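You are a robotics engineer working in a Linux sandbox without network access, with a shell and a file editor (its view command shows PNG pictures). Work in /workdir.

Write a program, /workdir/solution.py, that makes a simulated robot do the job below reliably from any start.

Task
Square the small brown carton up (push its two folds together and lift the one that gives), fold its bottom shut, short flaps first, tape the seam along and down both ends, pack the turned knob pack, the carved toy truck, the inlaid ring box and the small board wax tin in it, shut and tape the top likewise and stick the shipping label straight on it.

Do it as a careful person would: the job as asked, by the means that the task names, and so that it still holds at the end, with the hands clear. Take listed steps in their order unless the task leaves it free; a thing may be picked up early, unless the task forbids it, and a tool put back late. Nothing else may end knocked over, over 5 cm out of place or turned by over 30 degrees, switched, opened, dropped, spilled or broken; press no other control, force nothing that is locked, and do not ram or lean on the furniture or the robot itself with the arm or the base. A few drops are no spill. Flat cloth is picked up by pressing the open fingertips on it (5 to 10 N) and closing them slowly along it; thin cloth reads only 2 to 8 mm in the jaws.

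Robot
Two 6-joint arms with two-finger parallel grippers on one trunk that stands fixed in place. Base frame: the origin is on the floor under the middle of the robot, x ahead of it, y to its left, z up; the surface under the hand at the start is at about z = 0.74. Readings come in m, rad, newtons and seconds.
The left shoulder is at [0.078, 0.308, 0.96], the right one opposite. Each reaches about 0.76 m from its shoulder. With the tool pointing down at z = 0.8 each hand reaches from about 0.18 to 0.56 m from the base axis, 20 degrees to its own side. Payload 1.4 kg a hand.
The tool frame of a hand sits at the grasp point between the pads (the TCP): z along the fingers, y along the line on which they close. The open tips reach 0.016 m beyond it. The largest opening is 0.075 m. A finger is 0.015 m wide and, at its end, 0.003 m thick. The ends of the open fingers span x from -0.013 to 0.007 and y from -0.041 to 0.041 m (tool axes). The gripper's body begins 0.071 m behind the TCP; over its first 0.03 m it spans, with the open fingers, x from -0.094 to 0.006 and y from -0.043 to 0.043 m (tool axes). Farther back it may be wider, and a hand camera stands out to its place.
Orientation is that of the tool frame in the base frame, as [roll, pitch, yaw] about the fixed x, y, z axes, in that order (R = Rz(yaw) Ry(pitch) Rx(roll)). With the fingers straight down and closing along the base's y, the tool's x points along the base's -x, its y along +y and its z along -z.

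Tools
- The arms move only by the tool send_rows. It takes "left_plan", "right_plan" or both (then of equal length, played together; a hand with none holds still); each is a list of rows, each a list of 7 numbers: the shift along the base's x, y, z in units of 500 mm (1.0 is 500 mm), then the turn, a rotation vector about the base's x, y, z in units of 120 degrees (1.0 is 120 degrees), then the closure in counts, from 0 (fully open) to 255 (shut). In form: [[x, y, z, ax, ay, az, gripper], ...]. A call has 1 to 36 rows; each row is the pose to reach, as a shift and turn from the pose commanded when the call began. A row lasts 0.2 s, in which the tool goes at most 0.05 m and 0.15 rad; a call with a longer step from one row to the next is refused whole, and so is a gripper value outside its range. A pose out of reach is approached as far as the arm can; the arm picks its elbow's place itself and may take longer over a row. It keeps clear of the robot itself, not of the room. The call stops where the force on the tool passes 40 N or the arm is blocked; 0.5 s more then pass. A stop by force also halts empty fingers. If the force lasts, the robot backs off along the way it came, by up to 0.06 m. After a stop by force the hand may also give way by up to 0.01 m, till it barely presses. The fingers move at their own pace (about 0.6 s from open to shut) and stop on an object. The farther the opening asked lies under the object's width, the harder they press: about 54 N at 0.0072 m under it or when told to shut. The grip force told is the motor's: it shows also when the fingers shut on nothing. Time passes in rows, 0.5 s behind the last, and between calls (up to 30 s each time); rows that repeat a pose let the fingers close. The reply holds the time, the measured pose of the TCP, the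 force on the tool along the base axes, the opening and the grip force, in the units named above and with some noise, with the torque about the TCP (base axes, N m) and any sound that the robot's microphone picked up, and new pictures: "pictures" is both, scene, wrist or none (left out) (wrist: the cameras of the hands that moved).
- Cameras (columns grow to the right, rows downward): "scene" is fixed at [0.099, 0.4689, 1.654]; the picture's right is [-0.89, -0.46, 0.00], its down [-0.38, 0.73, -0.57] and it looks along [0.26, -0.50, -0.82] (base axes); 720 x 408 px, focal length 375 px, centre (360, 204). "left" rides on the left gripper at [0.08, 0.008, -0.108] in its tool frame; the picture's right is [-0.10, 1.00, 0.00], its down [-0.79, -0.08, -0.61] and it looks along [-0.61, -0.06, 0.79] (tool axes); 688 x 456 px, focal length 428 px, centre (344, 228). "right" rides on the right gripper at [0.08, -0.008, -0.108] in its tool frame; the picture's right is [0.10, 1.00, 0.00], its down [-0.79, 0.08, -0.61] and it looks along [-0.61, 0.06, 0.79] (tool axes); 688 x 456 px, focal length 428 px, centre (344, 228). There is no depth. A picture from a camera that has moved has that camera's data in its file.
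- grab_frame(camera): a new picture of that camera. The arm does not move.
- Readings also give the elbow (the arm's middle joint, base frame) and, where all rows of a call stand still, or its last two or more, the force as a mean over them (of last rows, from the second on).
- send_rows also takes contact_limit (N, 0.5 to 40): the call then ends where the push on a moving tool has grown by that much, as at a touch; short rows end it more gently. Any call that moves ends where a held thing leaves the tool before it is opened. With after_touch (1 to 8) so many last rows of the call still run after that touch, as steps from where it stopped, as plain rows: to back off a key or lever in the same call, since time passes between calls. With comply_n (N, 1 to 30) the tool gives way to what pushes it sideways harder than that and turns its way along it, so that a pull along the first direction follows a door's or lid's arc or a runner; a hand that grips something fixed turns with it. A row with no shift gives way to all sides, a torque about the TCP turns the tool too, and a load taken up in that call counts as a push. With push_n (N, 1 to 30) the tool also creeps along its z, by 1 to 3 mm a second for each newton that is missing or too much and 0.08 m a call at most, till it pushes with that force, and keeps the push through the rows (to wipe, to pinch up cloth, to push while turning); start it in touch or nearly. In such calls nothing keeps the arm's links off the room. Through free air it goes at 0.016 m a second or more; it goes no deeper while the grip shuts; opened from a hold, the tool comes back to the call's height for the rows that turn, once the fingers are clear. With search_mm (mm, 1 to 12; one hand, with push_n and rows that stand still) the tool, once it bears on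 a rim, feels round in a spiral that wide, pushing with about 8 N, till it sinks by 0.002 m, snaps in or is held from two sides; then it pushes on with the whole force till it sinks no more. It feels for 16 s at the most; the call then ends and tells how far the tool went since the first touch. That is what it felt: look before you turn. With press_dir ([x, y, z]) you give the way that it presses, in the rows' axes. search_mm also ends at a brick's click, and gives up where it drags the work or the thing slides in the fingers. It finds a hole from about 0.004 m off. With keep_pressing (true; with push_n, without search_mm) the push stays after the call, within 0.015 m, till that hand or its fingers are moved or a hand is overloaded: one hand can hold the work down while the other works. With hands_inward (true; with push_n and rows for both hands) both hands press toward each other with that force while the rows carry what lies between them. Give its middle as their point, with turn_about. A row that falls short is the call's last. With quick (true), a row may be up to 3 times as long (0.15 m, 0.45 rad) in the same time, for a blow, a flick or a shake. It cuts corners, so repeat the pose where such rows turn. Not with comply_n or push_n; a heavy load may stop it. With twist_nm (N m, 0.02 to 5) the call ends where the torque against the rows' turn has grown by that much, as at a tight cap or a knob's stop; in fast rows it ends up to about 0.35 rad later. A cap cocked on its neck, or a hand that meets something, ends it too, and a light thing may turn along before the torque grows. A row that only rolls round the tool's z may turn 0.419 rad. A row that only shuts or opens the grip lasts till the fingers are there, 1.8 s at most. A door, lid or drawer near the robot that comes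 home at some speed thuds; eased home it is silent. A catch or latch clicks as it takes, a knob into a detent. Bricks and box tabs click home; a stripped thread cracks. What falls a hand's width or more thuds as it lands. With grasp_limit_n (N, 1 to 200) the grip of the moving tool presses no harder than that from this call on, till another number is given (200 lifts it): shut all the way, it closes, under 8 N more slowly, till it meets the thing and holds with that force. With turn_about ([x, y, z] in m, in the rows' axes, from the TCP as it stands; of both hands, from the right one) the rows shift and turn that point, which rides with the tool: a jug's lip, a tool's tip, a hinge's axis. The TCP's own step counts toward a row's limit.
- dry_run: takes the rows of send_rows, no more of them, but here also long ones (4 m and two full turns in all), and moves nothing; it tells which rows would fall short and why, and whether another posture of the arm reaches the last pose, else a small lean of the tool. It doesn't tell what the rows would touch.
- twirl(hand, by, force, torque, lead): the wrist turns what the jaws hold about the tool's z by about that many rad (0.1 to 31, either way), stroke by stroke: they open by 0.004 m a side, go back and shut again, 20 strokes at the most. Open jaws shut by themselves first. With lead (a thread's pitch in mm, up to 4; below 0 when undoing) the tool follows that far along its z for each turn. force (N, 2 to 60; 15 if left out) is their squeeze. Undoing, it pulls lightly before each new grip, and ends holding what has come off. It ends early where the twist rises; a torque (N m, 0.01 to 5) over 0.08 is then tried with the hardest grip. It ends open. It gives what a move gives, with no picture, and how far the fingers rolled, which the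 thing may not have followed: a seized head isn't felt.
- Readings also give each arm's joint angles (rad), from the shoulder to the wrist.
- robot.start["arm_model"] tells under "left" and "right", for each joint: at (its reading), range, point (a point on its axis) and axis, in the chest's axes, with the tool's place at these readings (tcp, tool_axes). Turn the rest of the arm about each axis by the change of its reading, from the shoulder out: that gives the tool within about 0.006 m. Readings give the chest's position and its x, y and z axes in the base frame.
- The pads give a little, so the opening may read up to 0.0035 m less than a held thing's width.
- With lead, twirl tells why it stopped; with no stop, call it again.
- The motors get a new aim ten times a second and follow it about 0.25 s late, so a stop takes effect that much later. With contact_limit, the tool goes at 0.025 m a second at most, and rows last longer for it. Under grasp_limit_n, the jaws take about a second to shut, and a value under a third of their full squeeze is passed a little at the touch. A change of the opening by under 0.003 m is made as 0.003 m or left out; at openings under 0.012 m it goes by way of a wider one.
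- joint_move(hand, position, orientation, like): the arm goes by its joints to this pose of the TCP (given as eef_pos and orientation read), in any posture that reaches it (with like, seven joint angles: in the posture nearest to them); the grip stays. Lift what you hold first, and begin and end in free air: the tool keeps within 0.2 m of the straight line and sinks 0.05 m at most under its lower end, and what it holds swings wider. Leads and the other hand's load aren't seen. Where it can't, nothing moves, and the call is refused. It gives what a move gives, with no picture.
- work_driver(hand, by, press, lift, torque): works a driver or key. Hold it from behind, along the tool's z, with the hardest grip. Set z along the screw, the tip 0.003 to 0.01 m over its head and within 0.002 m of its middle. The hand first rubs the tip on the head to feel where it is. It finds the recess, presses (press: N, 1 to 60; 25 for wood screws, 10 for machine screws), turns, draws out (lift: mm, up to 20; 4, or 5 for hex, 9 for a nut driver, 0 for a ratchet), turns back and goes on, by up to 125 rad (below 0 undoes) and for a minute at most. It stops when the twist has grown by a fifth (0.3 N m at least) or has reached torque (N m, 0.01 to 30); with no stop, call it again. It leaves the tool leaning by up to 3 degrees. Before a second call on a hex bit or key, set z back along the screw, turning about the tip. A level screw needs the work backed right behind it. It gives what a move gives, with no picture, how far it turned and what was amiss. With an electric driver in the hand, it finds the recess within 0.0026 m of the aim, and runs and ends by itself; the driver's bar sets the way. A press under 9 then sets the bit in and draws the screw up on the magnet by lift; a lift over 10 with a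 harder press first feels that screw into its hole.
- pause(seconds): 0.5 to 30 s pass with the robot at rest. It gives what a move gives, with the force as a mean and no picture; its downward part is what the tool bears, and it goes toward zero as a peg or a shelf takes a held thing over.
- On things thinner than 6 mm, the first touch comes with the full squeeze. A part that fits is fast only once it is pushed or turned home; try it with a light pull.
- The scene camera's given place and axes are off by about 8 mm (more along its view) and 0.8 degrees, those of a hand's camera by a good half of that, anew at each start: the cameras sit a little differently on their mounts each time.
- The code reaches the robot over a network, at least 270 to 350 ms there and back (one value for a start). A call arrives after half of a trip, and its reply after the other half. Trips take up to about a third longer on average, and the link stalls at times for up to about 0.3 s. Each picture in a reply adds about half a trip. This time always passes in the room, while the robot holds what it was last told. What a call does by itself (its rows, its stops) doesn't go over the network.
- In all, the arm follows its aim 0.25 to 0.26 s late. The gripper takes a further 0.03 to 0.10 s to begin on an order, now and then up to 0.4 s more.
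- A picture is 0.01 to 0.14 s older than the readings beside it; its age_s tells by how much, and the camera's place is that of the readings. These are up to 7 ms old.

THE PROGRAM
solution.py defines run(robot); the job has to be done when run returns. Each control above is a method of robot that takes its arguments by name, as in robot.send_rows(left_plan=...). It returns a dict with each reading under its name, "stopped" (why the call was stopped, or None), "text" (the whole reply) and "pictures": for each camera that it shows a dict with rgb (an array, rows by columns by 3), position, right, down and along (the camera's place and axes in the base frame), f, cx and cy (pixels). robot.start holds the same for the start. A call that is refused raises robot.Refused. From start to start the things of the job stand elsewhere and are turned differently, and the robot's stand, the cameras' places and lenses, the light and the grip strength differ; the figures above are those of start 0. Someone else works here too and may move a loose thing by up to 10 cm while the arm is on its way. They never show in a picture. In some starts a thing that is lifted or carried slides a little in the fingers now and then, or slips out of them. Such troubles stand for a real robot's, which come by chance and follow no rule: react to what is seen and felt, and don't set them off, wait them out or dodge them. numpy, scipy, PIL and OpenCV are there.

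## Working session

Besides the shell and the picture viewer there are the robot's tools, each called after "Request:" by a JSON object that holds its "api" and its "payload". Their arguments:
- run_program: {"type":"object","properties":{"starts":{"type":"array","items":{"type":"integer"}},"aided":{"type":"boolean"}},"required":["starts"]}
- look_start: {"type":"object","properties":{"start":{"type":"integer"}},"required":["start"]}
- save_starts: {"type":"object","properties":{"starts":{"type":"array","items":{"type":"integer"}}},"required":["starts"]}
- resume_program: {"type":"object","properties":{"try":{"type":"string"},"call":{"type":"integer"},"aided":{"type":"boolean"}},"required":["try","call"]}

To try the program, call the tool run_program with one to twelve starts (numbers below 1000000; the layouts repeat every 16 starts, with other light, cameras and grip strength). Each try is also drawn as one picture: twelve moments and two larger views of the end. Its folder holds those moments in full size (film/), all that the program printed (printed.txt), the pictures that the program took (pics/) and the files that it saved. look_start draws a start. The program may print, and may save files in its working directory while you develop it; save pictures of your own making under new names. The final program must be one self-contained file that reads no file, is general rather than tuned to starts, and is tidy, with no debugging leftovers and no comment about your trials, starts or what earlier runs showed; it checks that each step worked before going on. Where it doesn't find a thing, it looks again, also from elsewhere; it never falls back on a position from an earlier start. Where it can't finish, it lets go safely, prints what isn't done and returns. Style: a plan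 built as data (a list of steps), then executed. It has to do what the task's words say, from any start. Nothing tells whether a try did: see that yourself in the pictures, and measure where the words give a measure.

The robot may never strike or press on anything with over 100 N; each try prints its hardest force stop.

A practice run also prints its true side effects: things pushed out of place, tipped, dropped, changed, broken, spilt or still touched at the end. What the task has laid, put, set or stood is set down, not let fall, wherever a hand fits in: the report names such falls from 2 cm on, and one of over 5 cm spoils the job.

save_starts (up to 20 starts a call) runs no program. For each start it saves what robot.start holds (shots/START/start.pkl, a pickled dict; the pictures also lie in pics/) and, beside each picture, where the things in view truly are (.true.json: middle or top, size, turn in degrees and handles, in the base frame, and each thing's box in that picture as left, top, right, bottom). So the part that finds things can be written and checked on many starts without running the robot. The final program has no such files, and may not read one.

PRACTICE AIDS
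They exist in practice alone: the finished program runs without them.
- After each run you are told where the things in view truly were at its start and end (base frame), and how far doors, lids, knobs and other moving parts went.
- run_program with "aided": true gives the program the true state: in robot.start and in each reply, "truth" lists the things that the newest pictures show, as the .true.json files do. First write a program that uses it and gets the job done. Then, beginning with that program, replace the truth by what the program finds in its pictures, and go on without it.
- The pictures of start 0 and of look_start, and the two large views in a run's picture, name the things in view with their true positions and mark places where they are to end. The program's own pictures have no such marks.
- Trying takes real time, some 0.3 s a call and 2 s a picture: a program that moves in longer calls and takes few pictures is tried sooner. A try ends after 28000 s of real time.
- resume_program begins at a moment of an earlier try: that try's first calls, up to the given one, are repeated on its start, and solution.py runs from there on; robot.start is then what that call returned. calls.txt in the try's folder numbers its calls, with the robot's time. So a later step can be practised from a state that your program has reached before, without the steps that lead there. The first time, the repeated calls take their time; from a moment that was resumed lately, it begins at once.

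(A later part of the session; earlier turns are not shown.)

```bash
cd /workdir && cat fin/j_seal.py fin/k_pack.py fin/l_label.py fin/z_plan.py
```

```text
# ---------------------------------------------------------------- shutting and taping an end

SHEARS = (0, 0.7, 1.4, 2.1, -1.5, -2.3, -3.1, -3.9, 0, 0.7, -0.7)       # N


def press_in(job, hold, hands):
    """Pushes the flaps in by stages, each with the force that the last one took. False where a flap catches for good.

    While the flaps pass the rim, a shear pulls the carton square so that they fit between its walls. Where one catches
    on a wall, more shear is tried, and then less.
    """
    shears = list(np.clip(0.27 * (90 - job.carton.skew), 0, 1.8) * (hold.DEEP > 90) + V(*SHEARS))
    efforts, lifts, history = np.ones(len(hands)), np.zeros(len(hands)), [np.full(len(hands), -90)] * 2
    for _ in range(34):
        angles, felt, sunk = np.transpose([hold.felt(hand, job.arms[hand]) for hand in hands])
        job.log_fold(angles, felt, sunk)
        if all((angles > hold.DEEP - 4) | (angles > hold.DEEP - 17) & (angles < history[-2] + 3)): return True
        if 70 < angles.min() < min(100, history[-1].min() + 2.5): shears.pop(0)
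        if not shears or np.ptp(angles) > 60 or any((sunk > 15) & (angles < 45)): break
        history.append(angles)
        if angles.mean() > 12: efforts = np.clip(0.3 * efforts + 0.7 * felt, 0.8, 1.7)
        lifts = np.clip(lifts + 0.7 * sunk, 0, 12)
        goals = np.minimum(np.maximum(angles, 0) + 13, min(max(angles.min(), 0) + 28, hold.DEEP))
        job.move({hand: hold.push(hand, goal, effort, 0, shears[0] * (50 < angles.min() < 100), lift)
                  for hand, goal, effort, lift in zip(hands, goals, efforts, lifts)}, step=5)
    return False


def fold_pair(job, kind):
    """Pushes two facing flaps well past where they are to stay, and holds them there while their creases set."""
    def standing(): return [hand for hand in HANDS if job.carton.upper[kind.FLAPS[hand]] < 0.7 * kind.REST]
    def pushes(*steps): return {hand: [hold.push(hand, *step) for step in steps] for hand in hands}

    hold, hands = job.hold(kind), standing() or HANDS
    starts = {hand: hold.push(hand, 0, 0, 24) if hand in hands else hold.brace(hand, 0).back(0, 30) for hand in HANDS}
    job.gather({hand: way.back(0, 30) for hand, way in starts.items()})
    for hand in {*HANDS} - {*hands}: job.move({hand: [hold.brace(hand, 0.3), hold.brace(hand, 1)]}, step=8, hold=2)
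    job.move(pushes((0, 0, 24), (0, 0, 5)), step=15)
    done = press_in(job, hold, hands)
    if done: job.call('pause', seconds=CREASE_SETS)
    reached = min(hold.DEEP, *(hold.felt(hand, job.arms[hand])[0] for hand in hands))
    job.move(pushes(*[(angle,) for angle in reached * V(0.8, 0.65, 0.47)]), step=15)
    job.withdraw({hand: arm.goal().back(0, 60) for hand, arm in job.arms.items()})
    job.carton = job.carton.with_flaps([kind.FLAPS[hand] for hand in hands], kind.REST if done else max(0.5 * reached, 0))
    job.see_carton()
    return done and not standing()


def fold_short(job):
    bring_back(job)
    if not fold_pair(job, ShortFolding): raise Trouble('a short flap does not stay folded')


def fold_long(job):
    """Folds the long flaps. They wedge on a short flap that has sprung up too far, which is then folded again."""
    bring_back(job)
    if fold_pair(job, LongFolding): return
    if job.carton.upper[::2].max() < 25: fold_short(job)
    raise Trouble('a long flap does not stay folded')


def up_and_over(job, hold):
    """Rolls the gun up the near wall, and on till it is felt to have gone over the edge."""
    end, push = hold.END, V(-5.5, 0, 0)
    job.play({'right': [hold.roller(end, hold.LOW), hold.roller(end, hold.LOW, push)],
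              'left': [hold.shut(0, 40, V(0, 0, -16)), hold.shut(0, 40, V(3, 0, -16))]}, step=8, hold=3)
    job.play({'right': hold.roller(end, 34, push)}, step=6)
    wall = hold.miss(job.right)[0]
    if abs(wall + hold.GIVE) > 16: raise Trouble('the roller does not meet the wall where it should')
    hold.off = V(wall + hold.GIVE, 0, 0)
    for down in range(26, -20, -5):
        job.play({'right': hold.roller(end, down, 0.8 * push)}, step=5)
        if hold.miss(job.right)[0] < -hold.GIVE - 5: break
    else:
        raise Trouble('the roller does not get over the edge')
    job.play({'right': [hold.roller(end - 16, 0, V(-2, 0, -1)), hold.roller(end - 20, 0, V(-0.5, 0, -6))],
              'left': hold.shut(0, 40, V(0, 0, -16))}, step=4, hold=1)


def over_and_down(job, hold):
    """Lets the roller over the far edge, rolls it down that wall and tips the gun till its blade cuts the tape."""
    end, push = -hold.END, V(5.5, 0, 0)
    hold.off = hold.off + UP * (hold.miss(job.right)[2] + hold.GIVE - 2)
    job.play({'right': [hold.roller(end + 8, 1, -3 * UP), hold.roller(end - 10, 8), hold.roller(end - 10, 31)]}, step=6)
    job.play({'right': hold.roller(end, 31, push), 'left': hold.steady(0, V(-3, 0, -16))}, hold=3)
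    if hold.miss(job.right)[0] > 25: raise Trouble('the roller does not meet the wall where it should')
    job.heard = ''
    job.play({'right': hold.roller(end, hold.LOW, push)}, step=5)
    for tipped in hold.CUT + V(0, 6, 12):
        job.play({'right': hold.roller(end, hold.LOW, push, tipped)}, turn=0.04, hold=1)
        if 'snap' in job.heard: break
    job.play({'right': [hold.roller(end, hold.LOW, ZERO, hold.CUT), hold.roller(end - 22, hold.LOW, ZERO, hold.CUT)],
              'left': hold.steady(0, V(0, 0, -16))}, step=8)


def lay_tape(job):
    """Tapes the seam in one stroke. Tells whether the tape was heard to pay out all along it without tearing."""
    hold, press = job.hold(Taping), -6 * UP
    job.go('left', hold.shut(62, 75)); job.settle('left')
    job.travel('right', hold.roller(hold.END + 25, hold.LOW), job.boxes('gun'), turn=0.08); job.settle('right')
    job.play({'left': [hold.shut(30, 75, -3 * UP), hold.shut(10, 60, -8 * UP), hold.shut(0, 40, -14 * UP)]}, step=10, hold=3)
    up_and_over(job, hold)
    job.heard = ''
    job.play({'right': hold.roller(hold.PAUSE, 0, press)}, step=7)
    job.carton = job.carton.but(upper=[90] * 4)
    job.withdraw({'left': hold.shut(25, 40)})
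    job.play({'left': [hold.steady(30), hold.steady(3), hold.steady(0, -16 * UP)]}, step=10, hold=1)
    job.play({'right': [hold.roller(x, 0, press) for x in (0, -55, -103)]}, step=8)
    laid = job.heard.count('rip') >= 3 and 'snap' not in job.heard
    over_and_down(job, hold)
    job.withdraw({'left': hold.steady(50)})
    job.rest('left', boxes=job.boxes('gun'))
    job.withdraw({'right': hold.roller(-hold.END - 22, -45, ZERO, hold.CUT)})
    if not laid: job.carton = hold.carton
    return laid


def tape_seen(job):
    """Whether the flaps are seen to stay shut, with tape all along their seam."""
    views = job.see_carton()
    at, top = job.carton.frame, job.carton.rim + BOARD
    contrasts = V(*[tape_contrast(views, at(x, 0, top), at.along(0, 1)) for x in range(-90, 91, 45)])
    job.log_tape(contrasts, views)
    return job.carton.upper.min() > 80 and not (contrasts < 0.15).any()


def tape(job):
    if job.carton.upper[::2].min() < 0.7 * LongFolding.REST: fold_long(job)
    lay_gun_ready(job, Sweep(*[hold for _, hold in job.layout.holds()][2:]))
    pick(job, 'gun', lambda: (0, 'right', GUN_GRIP))
    laid = lay_tape(job)
    set_down(job, 'right')
    if not (tape_seen(job) and laid): raise Trouble('the tape does not lie as it should')

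# ---------------------------------------------------------------- packing

# The hand only just fits into the carton, and the short flaps swing down to 40 mm above its floor, so the taller things go
# in the middle. A slot gives the thing's x, y and z there, the hand's lean along and across the carton that keeps it off
# the walls, and where on the thing it is held: how far along and how high.
SLOTS = {'knob pack': (-10, 24, 0, -3, 14, 8, 32), 'toy truck': (-9, -31, 0, -2, -11, 4, 34),
         'ring box': (-2, 18, 36, -1, 9, 0, 32), 'wax tin': (67, -3, 0, 34, 0, -2, 28)}
INSIDE, OVER_FLAPS = 65, 200    # mm above the floor


def held_at(name): return V(SLOTS[name][5], 0, SLOTS[name][6])


def in_slot(carton, name, gap=None, up=0, aside=ZERO):
    """The waypoint at which a held thing stands on one of its bottom edges in its slot, or up mm on the way there."""
    at, (x, y, z, lean, cant) = carton.frame, SLOTS[name][:5]
    y, lean, cant = between(V(y, lean, cant), V(10, max(lean, 5), 8), np.interp(up, (INSIDE, OVER_FLAPS), (0, 1)))
    edge = V(0, math.copysign(GOODS[name][1] / 2, cant), 0)
    place = V(x, y, 2 * BOARD + up + z * (1 - up / OVER_FLAPS)) + aside - edge + Rx(cant) @ (edge + held_at(name))
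    return Way(at(*place), at.R @ Rx(cant) @ tool(0, lean), gap, pt=ZERO)


def packing_take(job, name):
    """A function that gives the awkwardness, hand and grip of the best way to take a thing from a spot into its slot."""
    room, about, takes = job.room(name), job.room(name, 'carton'), grips(name, SLOTS[name][3:4], held_at(name))
    inside = {hand: norm([about.strain({hand: in_slot(job.carton, name, 30, up)}) for up in (0, INSIDE, OVER_FLAPS)]) for hand in HANDS}
    hands = [hand for hand in HANDS if inside[hand] < max(3, min(inside.values()) + 0.1)]
    return lambda spot: min(((inside[hand] + awkwardness(room, hand, name, spot, grip), hand, grip) for hand in hands for grip in takes), key=lambda t: t[0])


def hand_over(job, name):
    """Moves a thing to where a hand that reaches its slot can take it: first between the arms, then to the right one."""
    def move(about, further): return best_move(job, name, free_spots(job, name, about, range(-180, 180, 30)), further)

    def direct():
        take = packing_take(job, name)
        return lambda spot: take(spot)[0]

    def by_right():
        at_once, room = direct(), job.room(name)
        return lambda spot: min(at_once(spot), 2.5 + min(awkwardness(room, 'right', name, spot, grip) for grip in grips(name, (10, 30))))

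    middle = V(max(0.28, job.near + 0.05), 0.12)
    if by_right()(job.spots[name]) > 4.5 and move(middle, by_right())[0] > 5.5:
        clear_away(job, on_table(*middle).origin + np.vstack([disc(r, 20) for r in (20, 50)]) / 1000, [other for other in GOODS if other != name])
    for about, further in ((middle, by_right), (V(0.33, -0.2), direct)):
        job.log_text(f'{name} {further.__name__} {further()(job.spots[name]):.1f}')
        if further()(job.spots[name]) > 4.5: carry(job, name, lambda: move(about, further()))


def lower_in(job, name, hand):
    """Lowers the thing in a hand into its slot and lets it go. Where it meets something, it tries beside that."""
    arm, outward = job.arms[hand], np.sign(V(*SLOTS[name][:2], 0))
    def way(*step): return in_slot(job.carton, name, *step)

    for aside in (ZERO, outward * 6, outward * V(-6, -6, 0), outward * V(-6, 6, 0)):
        job.move({hand: way(None, OVER_FLAPS, aside)}, step=20, hold=1); job.settle(hand)
        job.move({hand: way(None, INSIDE, aside)}, step=12, hold=1); job.settle(hand)
        job.move({hand: way(None, 3, aside)}, step=6, hold=1)
        job.log_text(f'{name} miss {fmt(job.carton.frame.local(arm.pose(ZERO)[0]) - job.carton.frame.local(way(None, 3, aside).p))}')
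        if arm.pose(ZERO)[0][2] < way(None, 15).p[2] or not arm.holds(): break
    arm.release()
    job.move({hand: way(None, -2, aside)}, step=4, hold=1)
    job.move({hand: way(min(arm.gap + 9, 75), 0, aside)}, hold=3)
    job.move({hand: [way(None, INSIDE, aside), way(None, OVER_FLAPS)]}, step=14)


def fell_in(job, name):
    """Looks for a thing that has slipped out of the hand, and tells whether it lies in the carton."""
    def off_opening(): return outside(job.carton.frame.local(on_table(*job.spots[name]).origin)[:2], V(LENGTH, WIDTH) / 2)
    try:
        job.find(name)
    except Trouble:
        if off_opening() < 60: return True
        raise
    return off_opening() < 0


def pack(job, name):
    def choose():
        hand_over(job, name)
        return packing_take(job, name)(job.spots[name])

    for _ in range(4):
        bring_back(job)
        hand, _ = pick(job, name, choose)
        kept = bring(job, name, hand, in_slot(job.carton, name, None, OVER_FLAPS))
        if kept: lower_in(job, name, hand)
        if kept or fell_in(job, name):
            del job.spots[name]
            return job.see_carton(hand)
    raise Trouble(f'the {name} keeps slipping')

# ---------------------------------------------------------------- labelling

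def labelling(job, room, spot):
    holds = [Labelling.suited(room, carton=job.carton.but(spot=spot), feeder=job.spots['feeder'], roll=roll) for roll in (90, -90)]
    return min(holds, key=lambda hold: hold.left_over)


def make_way_to_label(job):
    """Slides the carton aside where it stands too near the feeder."""
    tried = []
    for aside in np.arange(0, 0.13, 0.025):
        tried.append(labelling(job, fixtures(job), job.carton.spot - V(0, aside, 0)))
        if tried[-1].left_over < 1: break
    hold = min(tried, key=lambda hold: hold.left_over)
    slide(job, Turning, hold.carton.spot, lambda job: labelling(job, fixtures(job), job.carton.spot).left_over < 1.2)


def peel(job, hold):
    """Pinches the label's end and peels it off the feeder."""
    for _ in range(3):
        views = list(job.tour('left', [on_table(*hold.feeder)(0, -30, LABEL_HEIGHT)] * 2, job.boxes(), (0.2, 0.28)))
        spot, share = fit_label(views, hold.feeder, (14, 8, 4))
        if share < 0.6: spot = feeder(views + [job.eyes.look('scene')])
        job.log_text(f'label {spot is not None and fmt(spot * V(1000, 1000, 1))} {share:.2f}')
        if spot is None: continue
        job.spots['feeder'] = hold.feeder = spot
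        job.gather({'left': hold.peel(0, 30).back(40)})
        job.move({'left': hold.peel(0, 30)}, step=8, hold=1); job.settle('left')
        job.move({'left': hold.peel(0)}, hold=3)
        job.log_text(f'gap {job.left.gap:.2f}')
        if 0.1 < job.left.gap < 1: return job.move({'left': [hold.peel(share) for share in (0.25, 0.5, 1)]}, step=5, hold=1)
        job.move({'left': hold.peel(0, 30)}, hold=2)
        job.withdraw({'left': hold.peel(0, 30).back(45)}, step=8)
    raise Trouble('the label cannot be taken')


def straighten(job, hold):
    """Holds the label over the carton, and takes out what it is seen to hang askew or aside."""
    x = V(hold.HALF - LABEL[1] * cos(55), 0, job.carton.rim + LABEL[1] * sin(55), 0, 45)
    for _ in range(2):
        job.go('left', hold.lay(55)); job.settle('left')
        sides = [job.carton.frame.along(ahead, -0.5, 1) for ahead in (0.1, 0.7)]
        views = list(job.tour('right', hold.hanging(x)[0][:1] * 2, job.boxes() + hold.hanging(x), (0.2, 0.32), sides))
        seen, share = fit_outline(views, hold.hanging, x, V(8, 8, 8, 8, 6), (20, 12, 6, 4), field=paper)
        job.log_hang(seen - x, share, views, hold.hanging(seen))
        if share < 0.4 or (abs(seen[1]) < 9 and abs(seen[3]) < 3): return
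        hold.aside, hold.askew = hold.aside + seen[1], hold.askew + seen[3]
    job.move({'left': hold.lay(55)}, step=8, hold=1)


def dab(job, hold, x, y, force=6):
    job.move({'right': hold.dab(x, y, 12)})
    job.move({'right': [hold.dab(x, y, 3), hold.dab(x, y, 0, force)]}, step=5, hold=2)


def label(job):
    hold = labelling(job, job.room('carton'), job.carton.spot)
    job.log_hold(hold)
    job.rest('right')
    peel(job, hold)
    straighten(job, hold)
    job.move({'left': [hold.lay(angle) for angle in (40, 25, 7)]}, step=5, hold=1)
    job.go('right', hold.dab(25, 0, 25))
    dab(job, hold, 25, 0)
    job.move({'left': hold.lay(7, 14)}, hold=2)
    job.withdraw({'left': hold.lay(7, 14).back(35)}, step=5)
    job.withdraw({'right': hold.dab(25, 0, 30)})
    job.rest('left')


def press_label(job):
    """Presses the whole label down, from the end that is stuck already to the one that was held."""
    hold = labelling(job, job.room('carton'), job.carton.spot)
    def seen():
        views = job.see_carton('right')
        return fit_outline(views, hold.hanging, V(-hold.HALF, 0, job.carton.rim + BOARD, 0, 0), V(10, 10, 0.5, 8, 0.5), (24, 14, 6, 4), field=paper)

    (start, aside, _, askew, _), share = seen()
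    if share < 0.5: raise Trouble('the label is not to be seen on the carton')
    hold.carton = job.carton
    job.go('right', hold.dab(45, 0, 25))
    for k, along in enumerate(np.linspace(LABEL[1] - 9, 7, 7)):
        for across in (-26, 0, 26)[::(-1) ** k]:
            x, y, _ = V(start, aside, 0) + Rz(askew) @ V(along, across, 0)
            dab(job, hold, x, y)
            job.move({'right': hold.dab(x, y, 10)})
    job.withdraw({'right': job.right.goal().back(0, 40)})
    x, share = seen()
    job.log_text(f'label lies {fmt(x, 1)} {share:.2f}')
    if share < 0.5 or abs(x[3]) > 8: raise Trouble('the label does not lie straight')

# ---------------------------------------------------------------- the plan

def sealing(end):
    return [(f'fold the short {end} flaps', fold_short),
            (f'fold the long {end} flaps', fold_long),
            (f'tape the {end}', tape)]


PLAN = [('look the table over', survey),
        ('choose where to work', arrange),
        ('square the carton up', square),
        ('stand it bottom up', stand_up),
        *sealing('bottom'),
        ('lay it on its side', lay_down),
        ('stand it on its bottom', stand_up),
        *[(f'pack the {name}', pack, name) for name in GOODS],
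        *sealing('top'),
        ('make way to the label', make_way_to_label),
        ('stick the label on', label),
        ('press the label down', press_label),
        ('put the tape gun back', return_gun),
        ('take the hands clear', Job.rest)]
TRIES = 3


def let_go(job):
    """Draws both hands back from the work, and sets down what they hold."""
    for hand, arm in job.arms.items():
        arm.reset()
        if 1 < arm.gap < 10: job.move({hand: Way(gap=30)}, hold=2)
    job.withdraw({hand: arm.goal().back(0 if arm.holds() else 25, 45) for hand, arm in job.arms.items()}, step=10)
    for hand, arm in job.arms.items():
        if arm.holds(): set_down(job, hand)
    if job.layout: job.rest()


def succeeds(job, step, *args):
    try:
        step(job, *args)
    except (Trouble, job.robot.Refused) as trouble:
        job.trouble = str(trouble)
        job.log_text(f'TROUBLE #{job.n} {step.__name__}: {trouble}')
        return False
    return True


def work(job, step, *args):
    """Does a step of the plan. After trouble it lets go, looks at the carton afresh and tries again."""
    for _ in range(TRIES):
        if succeeds(job, step, *args): return True
        succeeds(job, let_go)
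        if job.layout: succeeds(job, Job.see_carton)
    return False


def run(robot):
    job = Job(robot)
    for k, (what, *step) in enumerate(PLAN):
        if not work(job, *step):
            print(f'Could not {what}: {job.trouble}. Not done:', '; '.join(later for later, *_ in PLAN[k:]))
            return
    print('The carton is packed, taped and labelled.')
```

```bash
cd /workdir && cat src/devtail.py tools/b.sh tools/ed.py tools/L.py tools/lg.py tools/dr.py; cat /tmp/d1.py /tmp/d2.py
```

```text
# ======== dev
import os, pickle, resource, sys, time
def fmt(v, k=0): return '[' + ' '.join(f'{x:.{k}f}' for x in v) + ']'
def _slim(v):
    w = copy.copy(v)
    for k in ('light', 'strength', 'hue', 'brown', 'hidden'): vars(w).pop(k, None)
    return w
FOLDS = True
class Dev(Job):
    n = 0; T = {}; trace = False; shots = []
    def call(s, name, **a):
        r = Job.call(s, name, **a); s.n += 1
        if r.get('truth'): s.T = {**s.T, **{t['name'].replace('small brown ', ''): t for t in r['truth']}}
        if r.get('stopped') or 'out of reach' in r.get('text', ''): print(f'  #{s.n} NOTE', str(r['stopped'])[:90], [l[:120] for l in r['text'].split('\n') if 'reach' in l])
        s.sounds = [l for l in r.get('text', '').split('\n') if l.startswith('heard')]
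        if s.sounds and not s.trace: print(f'  #{s.n}', *s.sounds)
        if name == 'joint_move': print(f'  #{s.n} realigned', a['hand'])
        return r
    def move(s, ways, **k):
        ok = Job.move(s, ways, **k)
        if s.trace and not any(w.joints for ws in ways.values() for w in (ws if isinstance(ws, list) else [ws])): s.say({h: (w[-1] if isinstance(w, list) else w).pt for h, w in ways.items()})
        return ok
    def log(s, c, share, views):
        s.views = views; o = f'  see #{s.n} {fmt(c.spot * V(1000, 1000, 1))} {share:.2f} n{len(views)}'
        if c.skew > 20: o += f' sk{c.skew:.0f} {fmt(c.upper)}'
        if 'carton' in s.T:
            t = s.T['carton']; m = panels(c.middle, c.skew, c.upper, c.lower)
            k = min((0, 2), key=lambda k: norm(m[3 * k][0] - t['centre'])); o += f" err{fmt((m[3 * k][0] - t['centre']) @ c.frame.R * 1000)}{wrap(c.spot[2] - t['yaw'], 180):.0f}"
        print(o)
    def log_layout(s, plans): a = s.layout; print('  layout', *[fmt(x * [1000, 1000, 1]) for x in (a.flat, a.standing, a.tipping, a.laid)], fmt([p.left_over for p in plans], 1))
    def log_hold(s, h): print(' ', type(h).__name__, ' '.join(f'{getattr(h, n):.{0 if abs(c[1]) > 1 else 2}f}' for n, c in h.CHOICES.items()), f'| {h.left_over:.1f}')
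    def log_choice(s, name, b):
        t = f'  {name[:4]} #{s.n} {b[0]:.1f} ' + (f'{b[1][0]}{deg(math.acos(-b[2].R[2, 2])):.0f}' + fmt(s.spots[name] * V(1000, 1000, 1)) + fmt(b[3] * V(1000, 1000, 1)) if len(b) > 1 else '')
        if t != getattr(s, 'said', ''): print(t)
        s.said = t
    def log_fold(s, a, f, k):
        if FOLDS: print(' ', fmt(a), fmt(f, 1), fmt(k), *[f"{t['now']:.0f}" for n, t in sorted(s.T.items()) if 'now' in t and 'flap' in n and 8 < t['now'] and abs(t['now'] - 90) > .35], end=';')
    def log_text(s, t): 'by_right' in t or 'direct' in t or print(' ', t)
    def shot(s, im):
        s.shots = s.shots + [cv2.resize(np.ascontiguousarray(im), (344, 228), interpolation=cv2.INTER_AREA)]
        rows = [np.hstack((s.shots + [s.shots[0] * 0] * 3)[k:k + 4]) for k in range(0, len(s.shots), 4)]; cv2.imwrite('peek.png', np.vstack(rows)[..., ::-1])
    def log_tape(s, c, views):
        print('  tape', fmt(c, 2), s.state()); at = s.carton.frame; e = 113.5
        u, y = np.meshgrid(np.arange(-200, 201, 1.), np.arange(-75, 76, 1.)); X = at.origin + np.stack([np.clip(u, -e, e), y, s.carton.rim + BOARD - np.maximum(abs(u) - e, 0)], -1) @ at.R.T / 1000
        N = np.stack([np.sign(u) * (abs(u) > e), 0 * u, 1. * (abs(u) <= e)], -1) @ at.R.T; out = np.zeros((*u.shape, 3))
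        for m in (u < -e, abs(u) <= e, u > e):
            def worth(v): d = v.p - X[m]; return np.nan_to_num(laid_on(v, v.light * 0 + 1, X) [m] * (d * N[m]).sum(-1) / norm(d, axis=-1)).mean()
            v = max(views, key=worth); uv = v.px(X).astype('float32'); im = cv2.remap(v.rgb, uv[..., 0], uv[..., 1], cv2.INTER_LINEAR)[m].astype(float)
            out[m] = im * 150 / np.percentile(im.max(1), 60).clip(10)
        for k in range(0, 81, 20): out[:8, [int(200 + e + k), int(200 - e - k)]] = 255
        s.shot(out.clip(0, 255).astype('uint8'))
    def log_hang(s, x, share, views, boxes):
        t = s.T.get('shipping label'); print('  hang', fmt(x, 1), f'{share:.2f}', t and wrap(t['yaw'] + 90 - s.T['carton']['yaw'], 180))
        for v in views:
            im = v.rgb.copy(); cv2.polylines(im, [cv2.convexHull(v.px(corners(boxes)[0]).astype('int32'))], True, (255, 0, 255)); s.shot(im)
    def say(s, pts):
        o = f'#{s.n}'; at = s.carton.frame
        for h, pt in pts.items():
            a = s.arms[h]; o += f" {h[0]}{fmt(at.local(a.pose(pt)[0]))} F{fmt(a.exerts(pt) @ at.R)}" + (f' g{a.gap:.0f}' if 0.5 < a.gap < 73 else '')
        now = s.state(); print(o, now if now != getattr(s, 'was', '') else '', *s.sounds); s.was = now
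    def state(s):
        T = s.T
        o = ' '.join(f"{''.join(w[0] for w in n.split()[1:-1])}{'W' if 'wall' in n else ''}={t['now']:.0f}" for n, t in sorted(T.items()) if 'now' in t and abs(t['now']) >= 1.5 and n not in ('carton back wall', 'carton right wall') and (s.carton.lower.min() < 45 or 'bottom' not in n))
        if 'carton' in T: o += f" c{fmt(V(*T['carton']['centre']) * 1000)}{T['carton']['yaw']:.0f}/{T['carton']['tilt']}"
        return o
def _enc(o):
    if isinstance(o, (Arm, Eyes, Carton, Frame, Way, View, Hold)): return ('@', type(o).__name__, {k: _enc(v) for k, v in vars(_slim(o) if isinstance(o, View) else o).items() if k != 'bot'})
    if isinstance(o, dict): return {k: _enc(v) for k, v in o.items()}
    if isinstance(o, (list, tuple)): return type(o)(map(_enc, o))
    return o
def _dec(o):
    if isinstance(o, tuple) and len(o) == 3 and isinstance(o[0], str) and o[0] == '@':
        x = object.__new__(globals()[o[1]]); vars(x).update(_dec(o[2])); return x
    if isinstance(o, dict): return {k: _dec(v) for k, v in o.items()}
    if isinstance(o, (list, tuple)): return type(o)(map(_dec, o))
    return o
def save_state(job, path, views=False):
    pickle.dump(_enc({k: v for k, v in vars(job).items() if k not in ('robot', 'reply', 'left', 'right', 'trace', 'shots') and (views or k != 'views')}), open(path, 'wb'))
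def load_state(path, robot=None):
    job = Dev(robot) if robot else object.__new__(Dev)
    vars(job).update(_dec(pickle.load(open(path, 'rb')))); job.eyes.bot = job; job.left, job.right = job.arms['left'], job.arms['right']
    job.heard = ''; vars(job).setdefault('holding', {})
    if job.layout and not hasattr(job.layout, 'laid'):
        L = job.layout; L.tip_x, L.tip_y, L.tip_yaw = L.tipping - L.standing
        job.layout = Arrangement([getattr(L, n, c[0]) for n, c in Arrangement.CHOICES.items()], known={})
    if robot:
        for a in job.arms.values(): a.take(robot.start)
    return job
_print, _t0 = print, time.time()
def print(*a, **k):
    with open(os.environ.get('LOG', 'log.txt'), 'a') as f: _print(*a, **k, file=f)
if os.getcwd() == '/workdir' and os.path.basename(sys.argv[0]) != 'solution.py' and 'TOOLS' in globals(): print = _print
def run(robot):
    import traceback
    job = load_state(f'/workdir/runs/{RESUME}/s{FIRST}.pkl', robot) if RESUME else Dev(robot)
    for k, (what, *step) in enumerate(PLAN):
        if not FIRST <= k <= LAST: continue
        job.trace = k in TRACE; t = time.process_time()
        try: ok = work(job, *step)
        except Exception: ok = False; job.trouble = traceback.format_exc()[-700:]
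        if not ok:
            print(f'FAILED {k} {what} #{job.n}:', job.trouble); _print(f'FAILED {k} {what} #{job.n}:', job.trouble); save_state(job, 'fail.pkl', True); return
        save_state(job, f's{k + 1}.pkl', True); vars(job).pop('views', None)
        print(f'{k} {what} #{job.n} cpu{time.process_time() - t:.0f} real{time.time() - _t0:.0f} m{resource.getrusage(0).ru_maxrss // 1024}', job.state() if job.trace else '')
    _print('done')
#!/bin/bash
# b.sh FIRST LAST TRACE [resume run] [extra file]
cd /workdir; cat fin/*.py src/devtail.py $5 > solution.py; echo "FIRST, LAST, TRACE, RESUME = $1, $2, [$3], '$4'" >> solution.py; python3 -m py_compile solution.py
def sub(p,*pairs):
    p='/workdir/'+p; s=open(p).read()
    for a,b in zip(pairs[::2],pairs[1::2]):
        assert s.count(a)==1,(p,a,s.count(a)); s=s.replace(a,b)
    open(p,'w').write(s)
def cut(p,start,end,new):
    p='/workdir/'+p; s=open(p).read(); i=s.index(start); j=s.index(end,i) if end else len(s)
    open(p,'w').write(s[:i]+new+s[j:])
import glob,sys,os
TOOLS=1;sys.path.insert(0,'/workdir/tools')
exec(''.join(open(f).read() for f in sorted(glob.glob('/workdir/fin/*.py'))+['/workdir/src/devtail.py']))
def save(ims,cols,scale=1,name='a'):
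    ims=[cv2.resize(np.ascontiguousarray(i),None,fx=scale,fy=scale,interpolation=cv2.INTER_AREA) for i in ims];h=max(i.shape[0] for i in ims);w=max(i.shape[1] for i in ims)
    S=np.zeros((h*-(-len(ims)//cols),w*cols,3),'uint8')
    for k,i in enumerate(ims):S[k//cols*h:k//cols*h+i.shape[0],k%cols*w:k%cols*w+i.shape[1]]=i
    cv2.imwrite(f'/workdir/pics/{name}.png',S[...,::-1])
def drawn(v,boxes,im=None,col=(255,0,255)):
    im=v.rgb.copy() if im is None else im;m,n=outline(v,boxes,0.004)
    if len(m):
        for u in v.px(on_edges(corners(boxes),m)):
            x,y=np.round(u).astype(int)
            if 0<=y<im.shape[0] and 0<=x<im.shape[1]:im[y,x]=col
    return im
def views_of(run,job,first=0,last=1e9):
    """Views rebuilt from a run's pictures (the other arm is taken to be at rest)."""
    import json,types
    out=[];ref={}
    for f in sorted(glob.glob(f'/workdir/runs/{run}/pics/*.png'),key=lambda f:int(os.path.basename(f).split('_')[0])):
        if not first<=int(os.path.basename(f).split('_')[0])<=last: continue
        j=json.load(open(f[:-4]+'.json'));cam=f[:-4].split('_')[-1];j['rgb']=cv2.imread(f)[...,::-1].copy()
        arms={h:types.SimpleNamespace(q_read=REST[h].solve(h)[0],gap=75) for h in HANDS};v=View(cam,j,arms)
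        if cam in HANDS:
            R=v.R@camera_axes(cam).T;v.arms[cam]=(ik(cam,v.p-R@CAMERA_AT[cam],R)[0],0.075)
        out.append(job.eyes.refresh(v))
    return out
import sys,re
# lg.py RUN FROMSTEP TOSTEP: log with repeats collapsed
run,a,b=sys.argv[1],int(sys.argv[2]),int(sys.argv[3]);k=0
for l in open(f'/workdir/runs/{run}/log.txt'):
    l=l.rstrip('\n');m=re.match(r'(\d+) [a-z]',l)
    if a<=k<=b and 'heard: rip' not in l:
        if ';' in l:
            p=[x.strip() for x in l.split(';')];o=[]
            for x in p:
                if o and o[-1][0].split(']')[0]==x.split(']')[0]: o[-1][1]+=1
                else: o.append([x,1])
            l='; '.join(x+(f' x{n}' if n>1 else '') for x,n in o)
        print(l[:int(sys.argv[4]) if len(sys.argv)>4 else 1500])
    if m: k=int(m.group(1))+1
# dry run of steps FIRST..LAST from a saved state, with an ideal robot
exec(open('/workdir/tools/L.py').read());import dry2
job=load_state(f'/workdir/runs/{sys.argv[1]}/s{sys.argv[2]}.pkl');st=dict(time_s=0)
for h,a in job.arms.items(): st.update({h+'_eef_pos':a.sent[0],h+'_orientation':Rotation.from_matrix(a.sent[1]).as_euler('xyz'),h+'_finger_gap':0.0026})
job.robot=dry2.R(st);job.reply=st;job.see_carton=lambda *a,**k:[];job.eyes.look=lambda c:None;job.spot_of=lambda name,*a:job.spots[name];T1=Arm.take;Arm.take=lambda s,r:(T1(s,r),setattr(s,'gap',25))[0];job.settle=lambda *a,**k:None
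if not hasattr(job.layout,'choices'): job.layout.choices=None
if len(sys.argv)>4: exec(open(sys.argv[4]).read())
for k,(what,step,*args) in enumerate(PLAN):
    if int(sys.argv[2])<=k<=int(sys.argv[3]): step(job,*args);print(k,what,round(job.reply['time_s']))
job.log_fold=lambda *a:None;job.log_tape=lambda *a:None
H=Bot.call
def hc(s,name,**a):
    r=H(s,name,**a);s.heard+='rip rip';return r
Bot.call=hc
up_and_over=lambda *a:None;Taping.miss=lambda s,a:V(0,0,-5);tape_contrast=lambda *a:1
job.log_fold=lambda *a:None;job.log_tape=lambda *a:None
H=Bot.call
def hc(s,name,**a):
    r=H(s,name,**a);s.heard+='rip rip';return r
Bot.call=hc
up_and_over=lambda *a:None;Taping.miss=lambda s,a:V(0,0,-5);tape_contrast=lambda *a:1
job.carton=job.carton.but(spot=job.layout.standing+V(.03,-.04,15),upper=[5,84,50,84]);print(fold_pair(job,LongFolding))
job.carton=job.carton.but(upper=[0,0,0,0]);Arm.take=lambda s,r:(T1(s,r),setattr(s,'gap',2.6))[0];bring_back(job)
job.carton=job.carton.but(spot=job.layout.standing+V(-.03,-.04,-15),lower=[0]*4);bring_back(job)
job.carton=job.carton.but(spot=job.layout.standing+V(.04,.03,0),lower=[0]*4);bring_back(job);let_go(job)
job.left.adrift=True;job.reply['left_joint angles']=[0]*7;job.realign()
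```

```bash
cd /workdir && ls runs/099_start41/pics | grep png | tr '\n' ' '; echo; python3 tools/lg.py 099_start41 9 12 300; cat /tmp/w5.py; echo ----; cat /tmp/w7.py; echo ---; cat /tmp/v8.py; echo ---; cat /tmp/w3.py; echo ---; cat /tmp/w6.py
```

```text
000_left.png 000_right.png 000_scene.png 004_scene.png 006_right.png 009_right.png 011_right.png 014_right.png 017_right.png 019_right.png 022_right.png 024_right.png 028_left.png 031_left.png 034_left.png 036_left.png 039_left.png 041_left.png 044_left.png 046_left.png 049_left.png 053_right.png 083_left.png 086_left.png 088_right.png 090_right.png 092_scene.png 137_left.png 139_left.png 141_right.png 144_right.png 145_scene.png 156_left.png 158_left.png 160_right.png 162_right.png 163_scene.png 186_left.png 189_left.png 192_right.png 195_right.png 196_scene.png 212_left.png 216_left.png 218_right.png 221_right.png 222_scene.png 225_right.png 238_right.png 282_left.png 286_left.png 288_right.png 290_right.png 291_scene.png 301_left.png 303_left.png 305_right.png 308_right.png 309_scene.png 317_left.png 319_left.png 321_right.png 324_right.png 325_scene.png 337_left.png 339_left.png 341_right.png 344_right.png 345_scene.png 348_right.png 371_left.png 373_left.png 375_right.png 377_right.png 378_scene.png 381_left.png 396_left.png 410_right.png 426_right.png 443_right.png 446_right.png 447_scene.png 450_left.png 463_right.png 476_right.png 498_right.png 501_right.png 502_scene.png 506_left.png 520_right.png 524_scene.png 526_left.png 528_left.png 534_right.png 541_right.png 543_scene.png 545_left.png 547_left.png 550_right.png 557_right.png 559_scene.png 561_left.png 563_left.png 566_right.png 572_right.png 574_scene.png 576_left.png 578_left.png 583_left.png 586_left.png 588_right.png 590_right.png 591_scene.png 594_right.png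 596_scene.png 598_left.png 600_left.png 604_right.png 610_right.png 612_scene.png 614_left.png 617_left.png 620_right.png 637_right.png 639_right.png 640_scene.png 643_left.png 658_right.png 695_right.png 697_right.png 698_scene.png 741_left.png 743_left.png 745_right.png 749_right.png 750_scene.png 755_left.png 757_left.png 759_right.png 761_right.png 762_scene.png 805_left.png 807_left.png 809_right.png 811_right.png 812_scene.png 817_left.png 819_left.png 821_right.png 823_right.png 824_scene.png 868_left.png 871_left.png 873_right.png 875_right.png 876_scene.png 882_left.png 884_left.png 886_right.png 888_right.png 889_scene.png 
  knob #335 12.0 l10[297 340 -16][265 -172 -90]
  toy  #335 0.3 l10[307 164 -49][305 228 -4]
  knob #351 3.0 l0[297 340 -16][285 128 30]
  knob #363 0.4 r10[285 128 30][325 -232 -60]
  knob pack miss [-0 0 3]
  see #401 [404 -62 -38] 0.70 n3 sk90 [-3 3 4 -0] err[-12 4 2]4
9 pack the knob pack #401 cpu8 real1432 m273 
  toy  #401 3.0 l0[305 228 -4][285 128 60]
  toy  #414 0.4 r10[285 128 60][325 -232 -60]
  toy truck miss [0 1 28]
  toy truck miss [1 9 11]
  see #454 [407 -59 -41] 0.86 n3 sk90 [-2 3 3 -1] err[-8 5 2]2
10 pack the toy truck #454 cpu8 real1640 m273 
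  ring #454 2.2 l30[410 158 -102][305 108 -120]
#482 NOTE None ['right hand out of reach, approached as far as the arm can: row 2 (row 2: the arm would meet the other arm; short by 0.02']
  #483 realigned right
  TROUBLE #529 pack: the ring box cannot be picked up
  see #542 [405 -57 -40] 0.73 n5 sk90 [-0 3 -1 3] err[-12 5 2]3
  ring box miss [1 0 3]
  see #591 [404 -61 -40] 0.86 n3 sk90 [2 3 4 0] err[-10 3 2]2
11 pack the ring box #591 cpu20 real1945 m273 
  wax  #591 1.0 l10[552 277 126][305 168 -180]
  wax tin miss [5 7 15]
  wax tin miss [5 2 12]
  wax tin miss [9 7 15]
  wax tin miss [9 7 12]
  see #648 [413 -64 -41] 0.81 n3 sk90 [2 2 3 -1] err[-12 3 2]4
12 pack the wax tin #648 cpu14 real2064 m273 
exec(open('/workdir/tools/L.py').read())
N={'knob pack':'turned knob pack','toy truck':'carved toy truck','ring box':'inlaid ring box','wax tin':'small board wax tin'}
ims=[]
for s in (24,26,27,28,29,30,31,32,35,36,37,41):
    job=load_state(f'/workdir/runs/099_start{s}/s1.pkl');T=job.T
    e={n:(job.spots[n][:2]-T[N[n]]['centre'][:2])*1000 for n in N}
    g=np.mean([e[n] for n in N if n!='toy truck'],0);t=T[N['toy truck']]
    print(s,'gauge',fmt(g),*[n[:4]+fmt(e[n]-g) for n in N],'truck own',fmt(Rz(-t['yaw'])[:2,:2]@(e['toy truck']-g)),f"{wrap(job.spots['toy truck'][2]-t['yaw'],180):.0f}",t['size'])
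    if s in(24,27,30,36):
        c=V(*t['centre']);vs=[v for v in job.views if v.camera!='scene' and 60<v.px(c)[0]<620 and 60<v.px(c)[1]<260];vs.sort(key=lambda v:norm(v.p-c))
        for v in vs[:2]:
            x,y=v.px(c).astype(int);im=v.rgb.copy();at=on_table(*job.spots['toy truck'])
            cv2.polylines(im,[cv2.convexHull(v.px(at.origin+LOOKS['toy truck'][0][1]@at.R.T/1000).astype('int32'))],True,(255,0,255))
            ims.append(cv2.resize(im[max(y-80,0):y+80,max(x-90,0):x+90],None,fx=2,fy=2))
save(ims,4)
----
exec(open('/workdir/tools/L.py').read())
job=load_state(f'/workdir/runs/099_start36/s1.pkl');print(job.spots['toy truck'],job.spots['gun'])
views=[job.eyes.refresh(v) for v in job.views]
c=V(*job.T['carved toy truck']['centre']);ims=[]
cov=[c_+(SIGNS*(h+0.004))@A.T for c_,A,h in job.boxes('toy truck','gun','feeder','knob pack','wax tin','ring box')]
for v in views:
    P=patches(v,'tan',LOOKS['toy truck'][0][1],cov)
    x,y=v.px(c+UP*0.015).astype(int)
    inside=0<x<v.rgb.shape[1] and 0<y<v.rgb.shape[0] and not v.hidden[y,x]
    print(v.camera,[(fmt(p.at[:2]*1000),round(p.size,2),p.free.sum()) for p in P], inside and (v.rgb[y,x],round(float(v.hue[y,x])),round(float(v.strength[y,x]),2)))
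    if inside or P:
        im=v.rgb.copy();im[v.colour('tan')&~v.hidden&(np.indices(im.shape[:2]).sum(0)%3==0)]=(255,0,255);ims.append(im)
save(ims[:12],4,0.55)
---
exec(open('/workdir/tools/lays.py').read())
c=Carton((.42,-.10,-40),False,90,lower=[90]*4);B=c.boxes();at=c.frame;placed=[]
for n in GOODS:
    x,y,z=SLOTS[n][:3];o=n
    for up in (0,30,65,110,160,200):
        g={'toy truck':38}.get(n,JAWS[n]+10) if up<66 else JAWS[n]
        w=in_slot(c,n,g,up);P=w.p+hand_points(g/1000)@w.R.T
        wall=distance(P,B[::3]+B[1::3]).min();gd=distance(P,placed).min()
        grip=Frame(held_at(n)/1000,tool(0,SLOTS[n][3]));S=w.p+grip.local(skin(shape(n,ZERO),.008)-UP*TABLE)/1000@w.R.T
        o+=f' | {up}: w{wall*1000:.0f} g{min(gd*1000,99):.0f} t{min(distance(S,placed+B[::3]+B[1::3]).min()*1000,99):.0f} q{w.solve("right")[1]:.2f}/{w.solve("left")[1]:.2f}'
    print(o);placed.append(at.box((x,y,7+z+GOODS[n][2]/2),GOODS[n]))
for a in (100,110,120,130,140,147): print(a,[round(distance(skin([b],.004),c.with_flaps([1,3],a).boxes()[1::3][1::2]).min()*1000) for b in placed],end='; ')
---
exec(open('/workdir/tools/L.py').read())
N={'knob pack':'turned knob pack','toy truck':'carved toy truck','ring box':'inlaid ring box','wax tin':'small board wax tin'}
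for s in (24,26,27,28,30,32,36,37,41):
    print('==',s)
    for k in (10,11,12,13):
        f=f'/workdir/runs/099_start{s}/s{k}.pkl'
        if not os.path.exists(f): continue
        job=load_state(f);T=job.T;c=T['carton']
        yaw=job.carton.spot[2]+wrap(c['yaw']-job.carton.spot[2],180)
        bw=T['carton back wall']['centre'];mid=(V(*c['centre'])+V(*bw))/2
        at=on_table(mid[0],mid[1],yaw)
        o=f"{k} est-true {fmt(at.local(job.carton.frame.origin)[:2])} {job.carton.spot[2]-yaw:.1f} |"
        for n in list(N)[:k-9]:
            t=T[N[n]];o+=f" {n[:4]}{fmt(at.local(V(*t['centre'])))}{wrap(t['yaw']-yaw,SYMMETRY[n] if n!='wax tin' else 1):.0f}/{t.get('tilt',0)}"
        print(o)
---
exec(open('/workdir/tools/L.py').read())
for s in (24,26,27,28,30,32,36,37,41):
    last=None;o=f'{s}:'
    for k in (9,10,11,12,13):
        f=f'/workdir/runs/099_start{s}/s{k}.pkl'
        if not os.path.exists(f): continue
        job=load_state(f);T=job.T;c=T['carton']
        yaw=job.carton.spot[2]+wrap(c['yaw']-job.carton.spot[2],180)
        bw=T['carton back wall']['centre'];mid=(V(*c['centre'])+V(*bw))/2
        at=on_table(mid[0],mid[1],yaw)
        if last: o+=f"  {fmt(last.local(at.origin)[:2])}{yaw-last.spot()[2]:.0f}"
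        last=at
    print(o, T['carton left wall']['now'], fmt([T[f'carton {n} top flap']['now'] for n in ('front','right','back','left')]))
```

```bash
cd /workdir && cat /tmp/t1.py; echo ----; cat /tmp/t2.py; echo ---; cat /tmp/all.sh; echo ---; cat tools/lays.py; echo; cat tools/dry2.py; ls /tmp/lay*.pkl | wc -l; ls runs | tail -14
```

```text
# offline: arrangement + clearing + drag on the true layouts with an ideal robot
exec(open('/workdir/tools/lays.py').read())
import dry2,pickle
NAMES={'knob pack':'turned knob pack','toy truck':'carved toy truck','ring box':'inlaid ring box','wax tin':'small board wax tin'}
def ideal(k):
    job=Dev(dry2.R(pickle.load(open(f'/workdir/shots/{k}/start.pkl','rb'))));T=things(k)
    job.spots={**lay(k),**{n:V(*T[m]['centre'][:2],T[m]['yaw']) for n,m in NAMES.items()}}
    job.spots['gun']=job.gun_home=V(*GUNS.get(k,(max(.45,XE[k]+.2),-.58,0)));job.near=XE[k];job.sides=(-.76,SIDES[k]);job.carton=Carton(FLAT[k]);job.rest()
    job.see_carton=lambda *a,**k:None;job.log_layout=lambda p:print("  L",fmt([x.left_over for x in p],1),*[fmt(x*[1000,1000,1]) for x in (job.layout.flat,job.layout.standing)]);job.eyes.look=lambda c:None
    g=globals();g['locate']=lambda name,*a:(job.spots[name],);T0=Arm.take;Arm.take=lambda s,r:(T0(s,r),setattr(s,'gap',25))[0]
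    return job
GUNS={3:(.354,-.567,-21),4:(.605,-.655,-15),9:(.48,-.505,4),10:(.459,-.375,2),12:(.429,-.498,14)}
if __name__=='__main__':
  for k in map(int,sys.argv[1].split(',')):
    print('==',k);job=ideal(k);t=time.time()
    try:
        f=f'/tmp/lay{k}.pkl'
        if os.path.exists(f): job.layout=_dec(pickle.load(open(f,'rb')))
        else: arrange(job);pickle.dump(_enc(job.layout),open(f,'wb'))
        make_room(job);drag(job);job.carton=Carton(job.layout.flat);globals()["pin_lower_layer"]=lambda *a:True;square(job);job.left.gap=2;T0=Arm.take;Arm.take=lambda s,r:(T0(s,r),setattr(s,"gap",2.6))[0];stand_up(job);Arm.take=T0
    except Trouble as e: print('TROUBLE',e)
    print('  cpu',round(time.time()-t),'t',round(job.reply['time_s']))
----
src=open('/tmp/t1.py').read();exec(src[:src.index("if __name__")])
for k in map(int,sys.argv[1].split(',')):
    print('==',k,flush=True);job=ideal(k);t=time.time();job.log_hold=lambda h:None
    try:
        f=f'/tmp/lay{k}.pkl'
        if os.path.exists(f): job.layout=_dec(pickle.load(open(f,'rb')))
        else: arrange(job);pickle.dump(_enc(job.layout),open(f,'wb'))
        f=f'/tmp/layspots{k}.pkl'
        if os.path.exists(f): job.spots=pickle.load(open(f,'rb'))
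        else: make_room(job);pickle.dump(job.spots,open(f,'wb'))
        job.carton=Carton(job.layout.standing,False,90,lower=[90]*4);job.log_text=lambda t:'miss' in t or print(' ',t)
        for n in GOODS: pack(job,n)
    except Trouble as e: print('TROUBLE',e)
    print('  cpu',round(time.time()-t),'t',round(job.reply['time_s']),flush=True)
---
export OMP_NUM_THREADS=1 OPENBLAS_NUM_THREADS=1; python3 /tmp/t2.py 0,1,2,3,4,5,6,7 > /tmp/o1.txt 2>&1 & python3 /tmp/t2.py 8,9,10,11,12,13,14,15 > /tmp/o2.txt 2>&1; wait; cat /tmp/o1.txt /tmp/o2.txt | sed 's/knob pack/K/;s/toy truck/T/;s/ring box/R/;s/wax tin/W/;s/. by_right.*//;s/ -\?[0-9]*\]/]/;s/direct/d/;s/#[0-9]* //;s/\[[-0-9 ]*\] \[/[/;s/eft tilt//;s/ight tilt//' | grep -v '^ *$' | uniq | tr -d '\n' | sed 's/==/\n==/g;s/  */ /g'
---
exec(open('/workdir/tools/L.py').read())
from truth import *
LEAF=[(.71,-.305,0),(.617,-.252,4),(.71,-.255,0),(.569,-.323,3),(.83,-.29,0),(.66,-.265,0),(.71,-.265,-5),(.75,-.17,0),(.745,-.35,0),(.70,-.16,0),(.713,-.125,0),(.68,-.33,0),(.644,-.284,4),(.65,-.185,0),(.60,-.17,0),(.725,-.22,0)]
SIDES=[.35,.33,.43,.344,.296,.37,.4,.45,.35,.45,.49,.28,.444,.35,.4,.44]
FLAT=[(.506,-.221,-89),(.382,-.209,-96),(.523,-.255,-116),(.302,-.241,-66),(.551,-.217,-120),(.365,-.21,-100),(.414,-.129,-28),(.423,-.136,-75),(.494,-.114,-99),(.464,-.133,-95),(.448,-.163,2),(.33,-.221,-87),(.362,-.193,-1),(.418,-.194,-73),(.316,-.078,-58),(.437,-.09,-100)]
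def lay(k):
    T=things(k);t=T.get('shipping label');f=T.get('label feeder')
    lab=V(*t['centre'][:2],t['yaw']) if t else shifted(V(*f['centre'][:2],f['yaw']),0,-26)
    return dict(feeder=lab,leaflet=V(*LEAF[k]))
def fixed(k): return Room([b for n,s in lay(k).items() for b in shape(n,s)],XE[k],dict.fromkeys(HANDS,0))
def show(h): return ' '.join(f'{n}={getattr(h,n):.{0 if abs(c[1])>1 else 2}f}' for n,c in h.CHOICES.items())+f' | {h.left_over:.1f}'
def why(h,room_,th=0.7):
    S=Room.strain;log={}
    def st(self,ways,work=(),mm=7):
        r=S(self,ways,work,mm);K=['lim','give','self','behind','table','fixed','work','arm'];names=[h_[0]+':'+k for h_ in ways for k in K]+['apart']
        for n,v in zip(names,r):
            if v>th: log[n]=max(log.get(n,0),v)
        return [0*v for v in r]
    Room.strain=st;r=max(h.strains(room_));Room.strain=S
    if r>th: log['other']=r
    return ' '.join(f'{n}={v:.1f}' for n,v in log.items())
def each(h,room):
    S=Room.strain;K=['lim','give','self','behind','table','fixed','work','arm'];n=[0]
    def st(self,ways,work=(),mm=7):
        r=S(self,ways,work,mm);names=[h_[0]+':'+k for h_ in ways for k in K]+['apart']
        print(n[0],' '.join(f'{a}={v:.1f}' for a,v in zip(names,r) if v>0.3), *[fmt(np.degrees(w.solve(h_)[0])) for h_,w in ways.items()]);n[0]+=1
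        return r
    Room.strain=st;h.strains(room);Room.strain=S

# ideal robot, pictures repeated: catches slips in the code
import sys,pickle,numpy as np,os,time
from scipy.spatial.transform import Rotation as Rot
class R:
    Refused=KeyError
    def __init__(s,st): s.start=st; s.st=dict(st,stopped=None,text='')
    def send_rows(s,**k):
        for h in('left','right'):
            if h+'_plan' in k:
                P=np.array(k[h+'_plan']);assert len(P)<=36
                s.st[h+'_eef_pos']=np.array(s.st[h+'_eef_pos'])+P[-1,:3]*0.5
                s.st[h+'_orientation']=(Rot.from_rotvec(P[-1,3:6]*np.radians(120))*Rot.from_euler('xyz',s.st[h+'_orientation'])).as_euler('xyz')
        s.st['time_s']+=len(P)*0.2+0.9
        return dict(s.st)
    def grab_frame(s,**k): return dict(s.st)
    def pause(s,**k): return dict(s.st)
if __name__=='__main__':
    os.chdir('/tmp');g={};exec(open('/workdir/solution.py').read(),g)
    for k in sys.argv[1:]: g['run'](R(pickle.load(open(f'/workdir/shots/{k}/start.pkl','rb'))))
R.joint_move=lambda s,**k: dict(s.st)
32
097_start21
098_start21
099_start24
099_start26
099_start27
099_start28
099_start29
099_start30
099_start31
099_start32
099_start35
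099_start36
099_start37
099_start41
```

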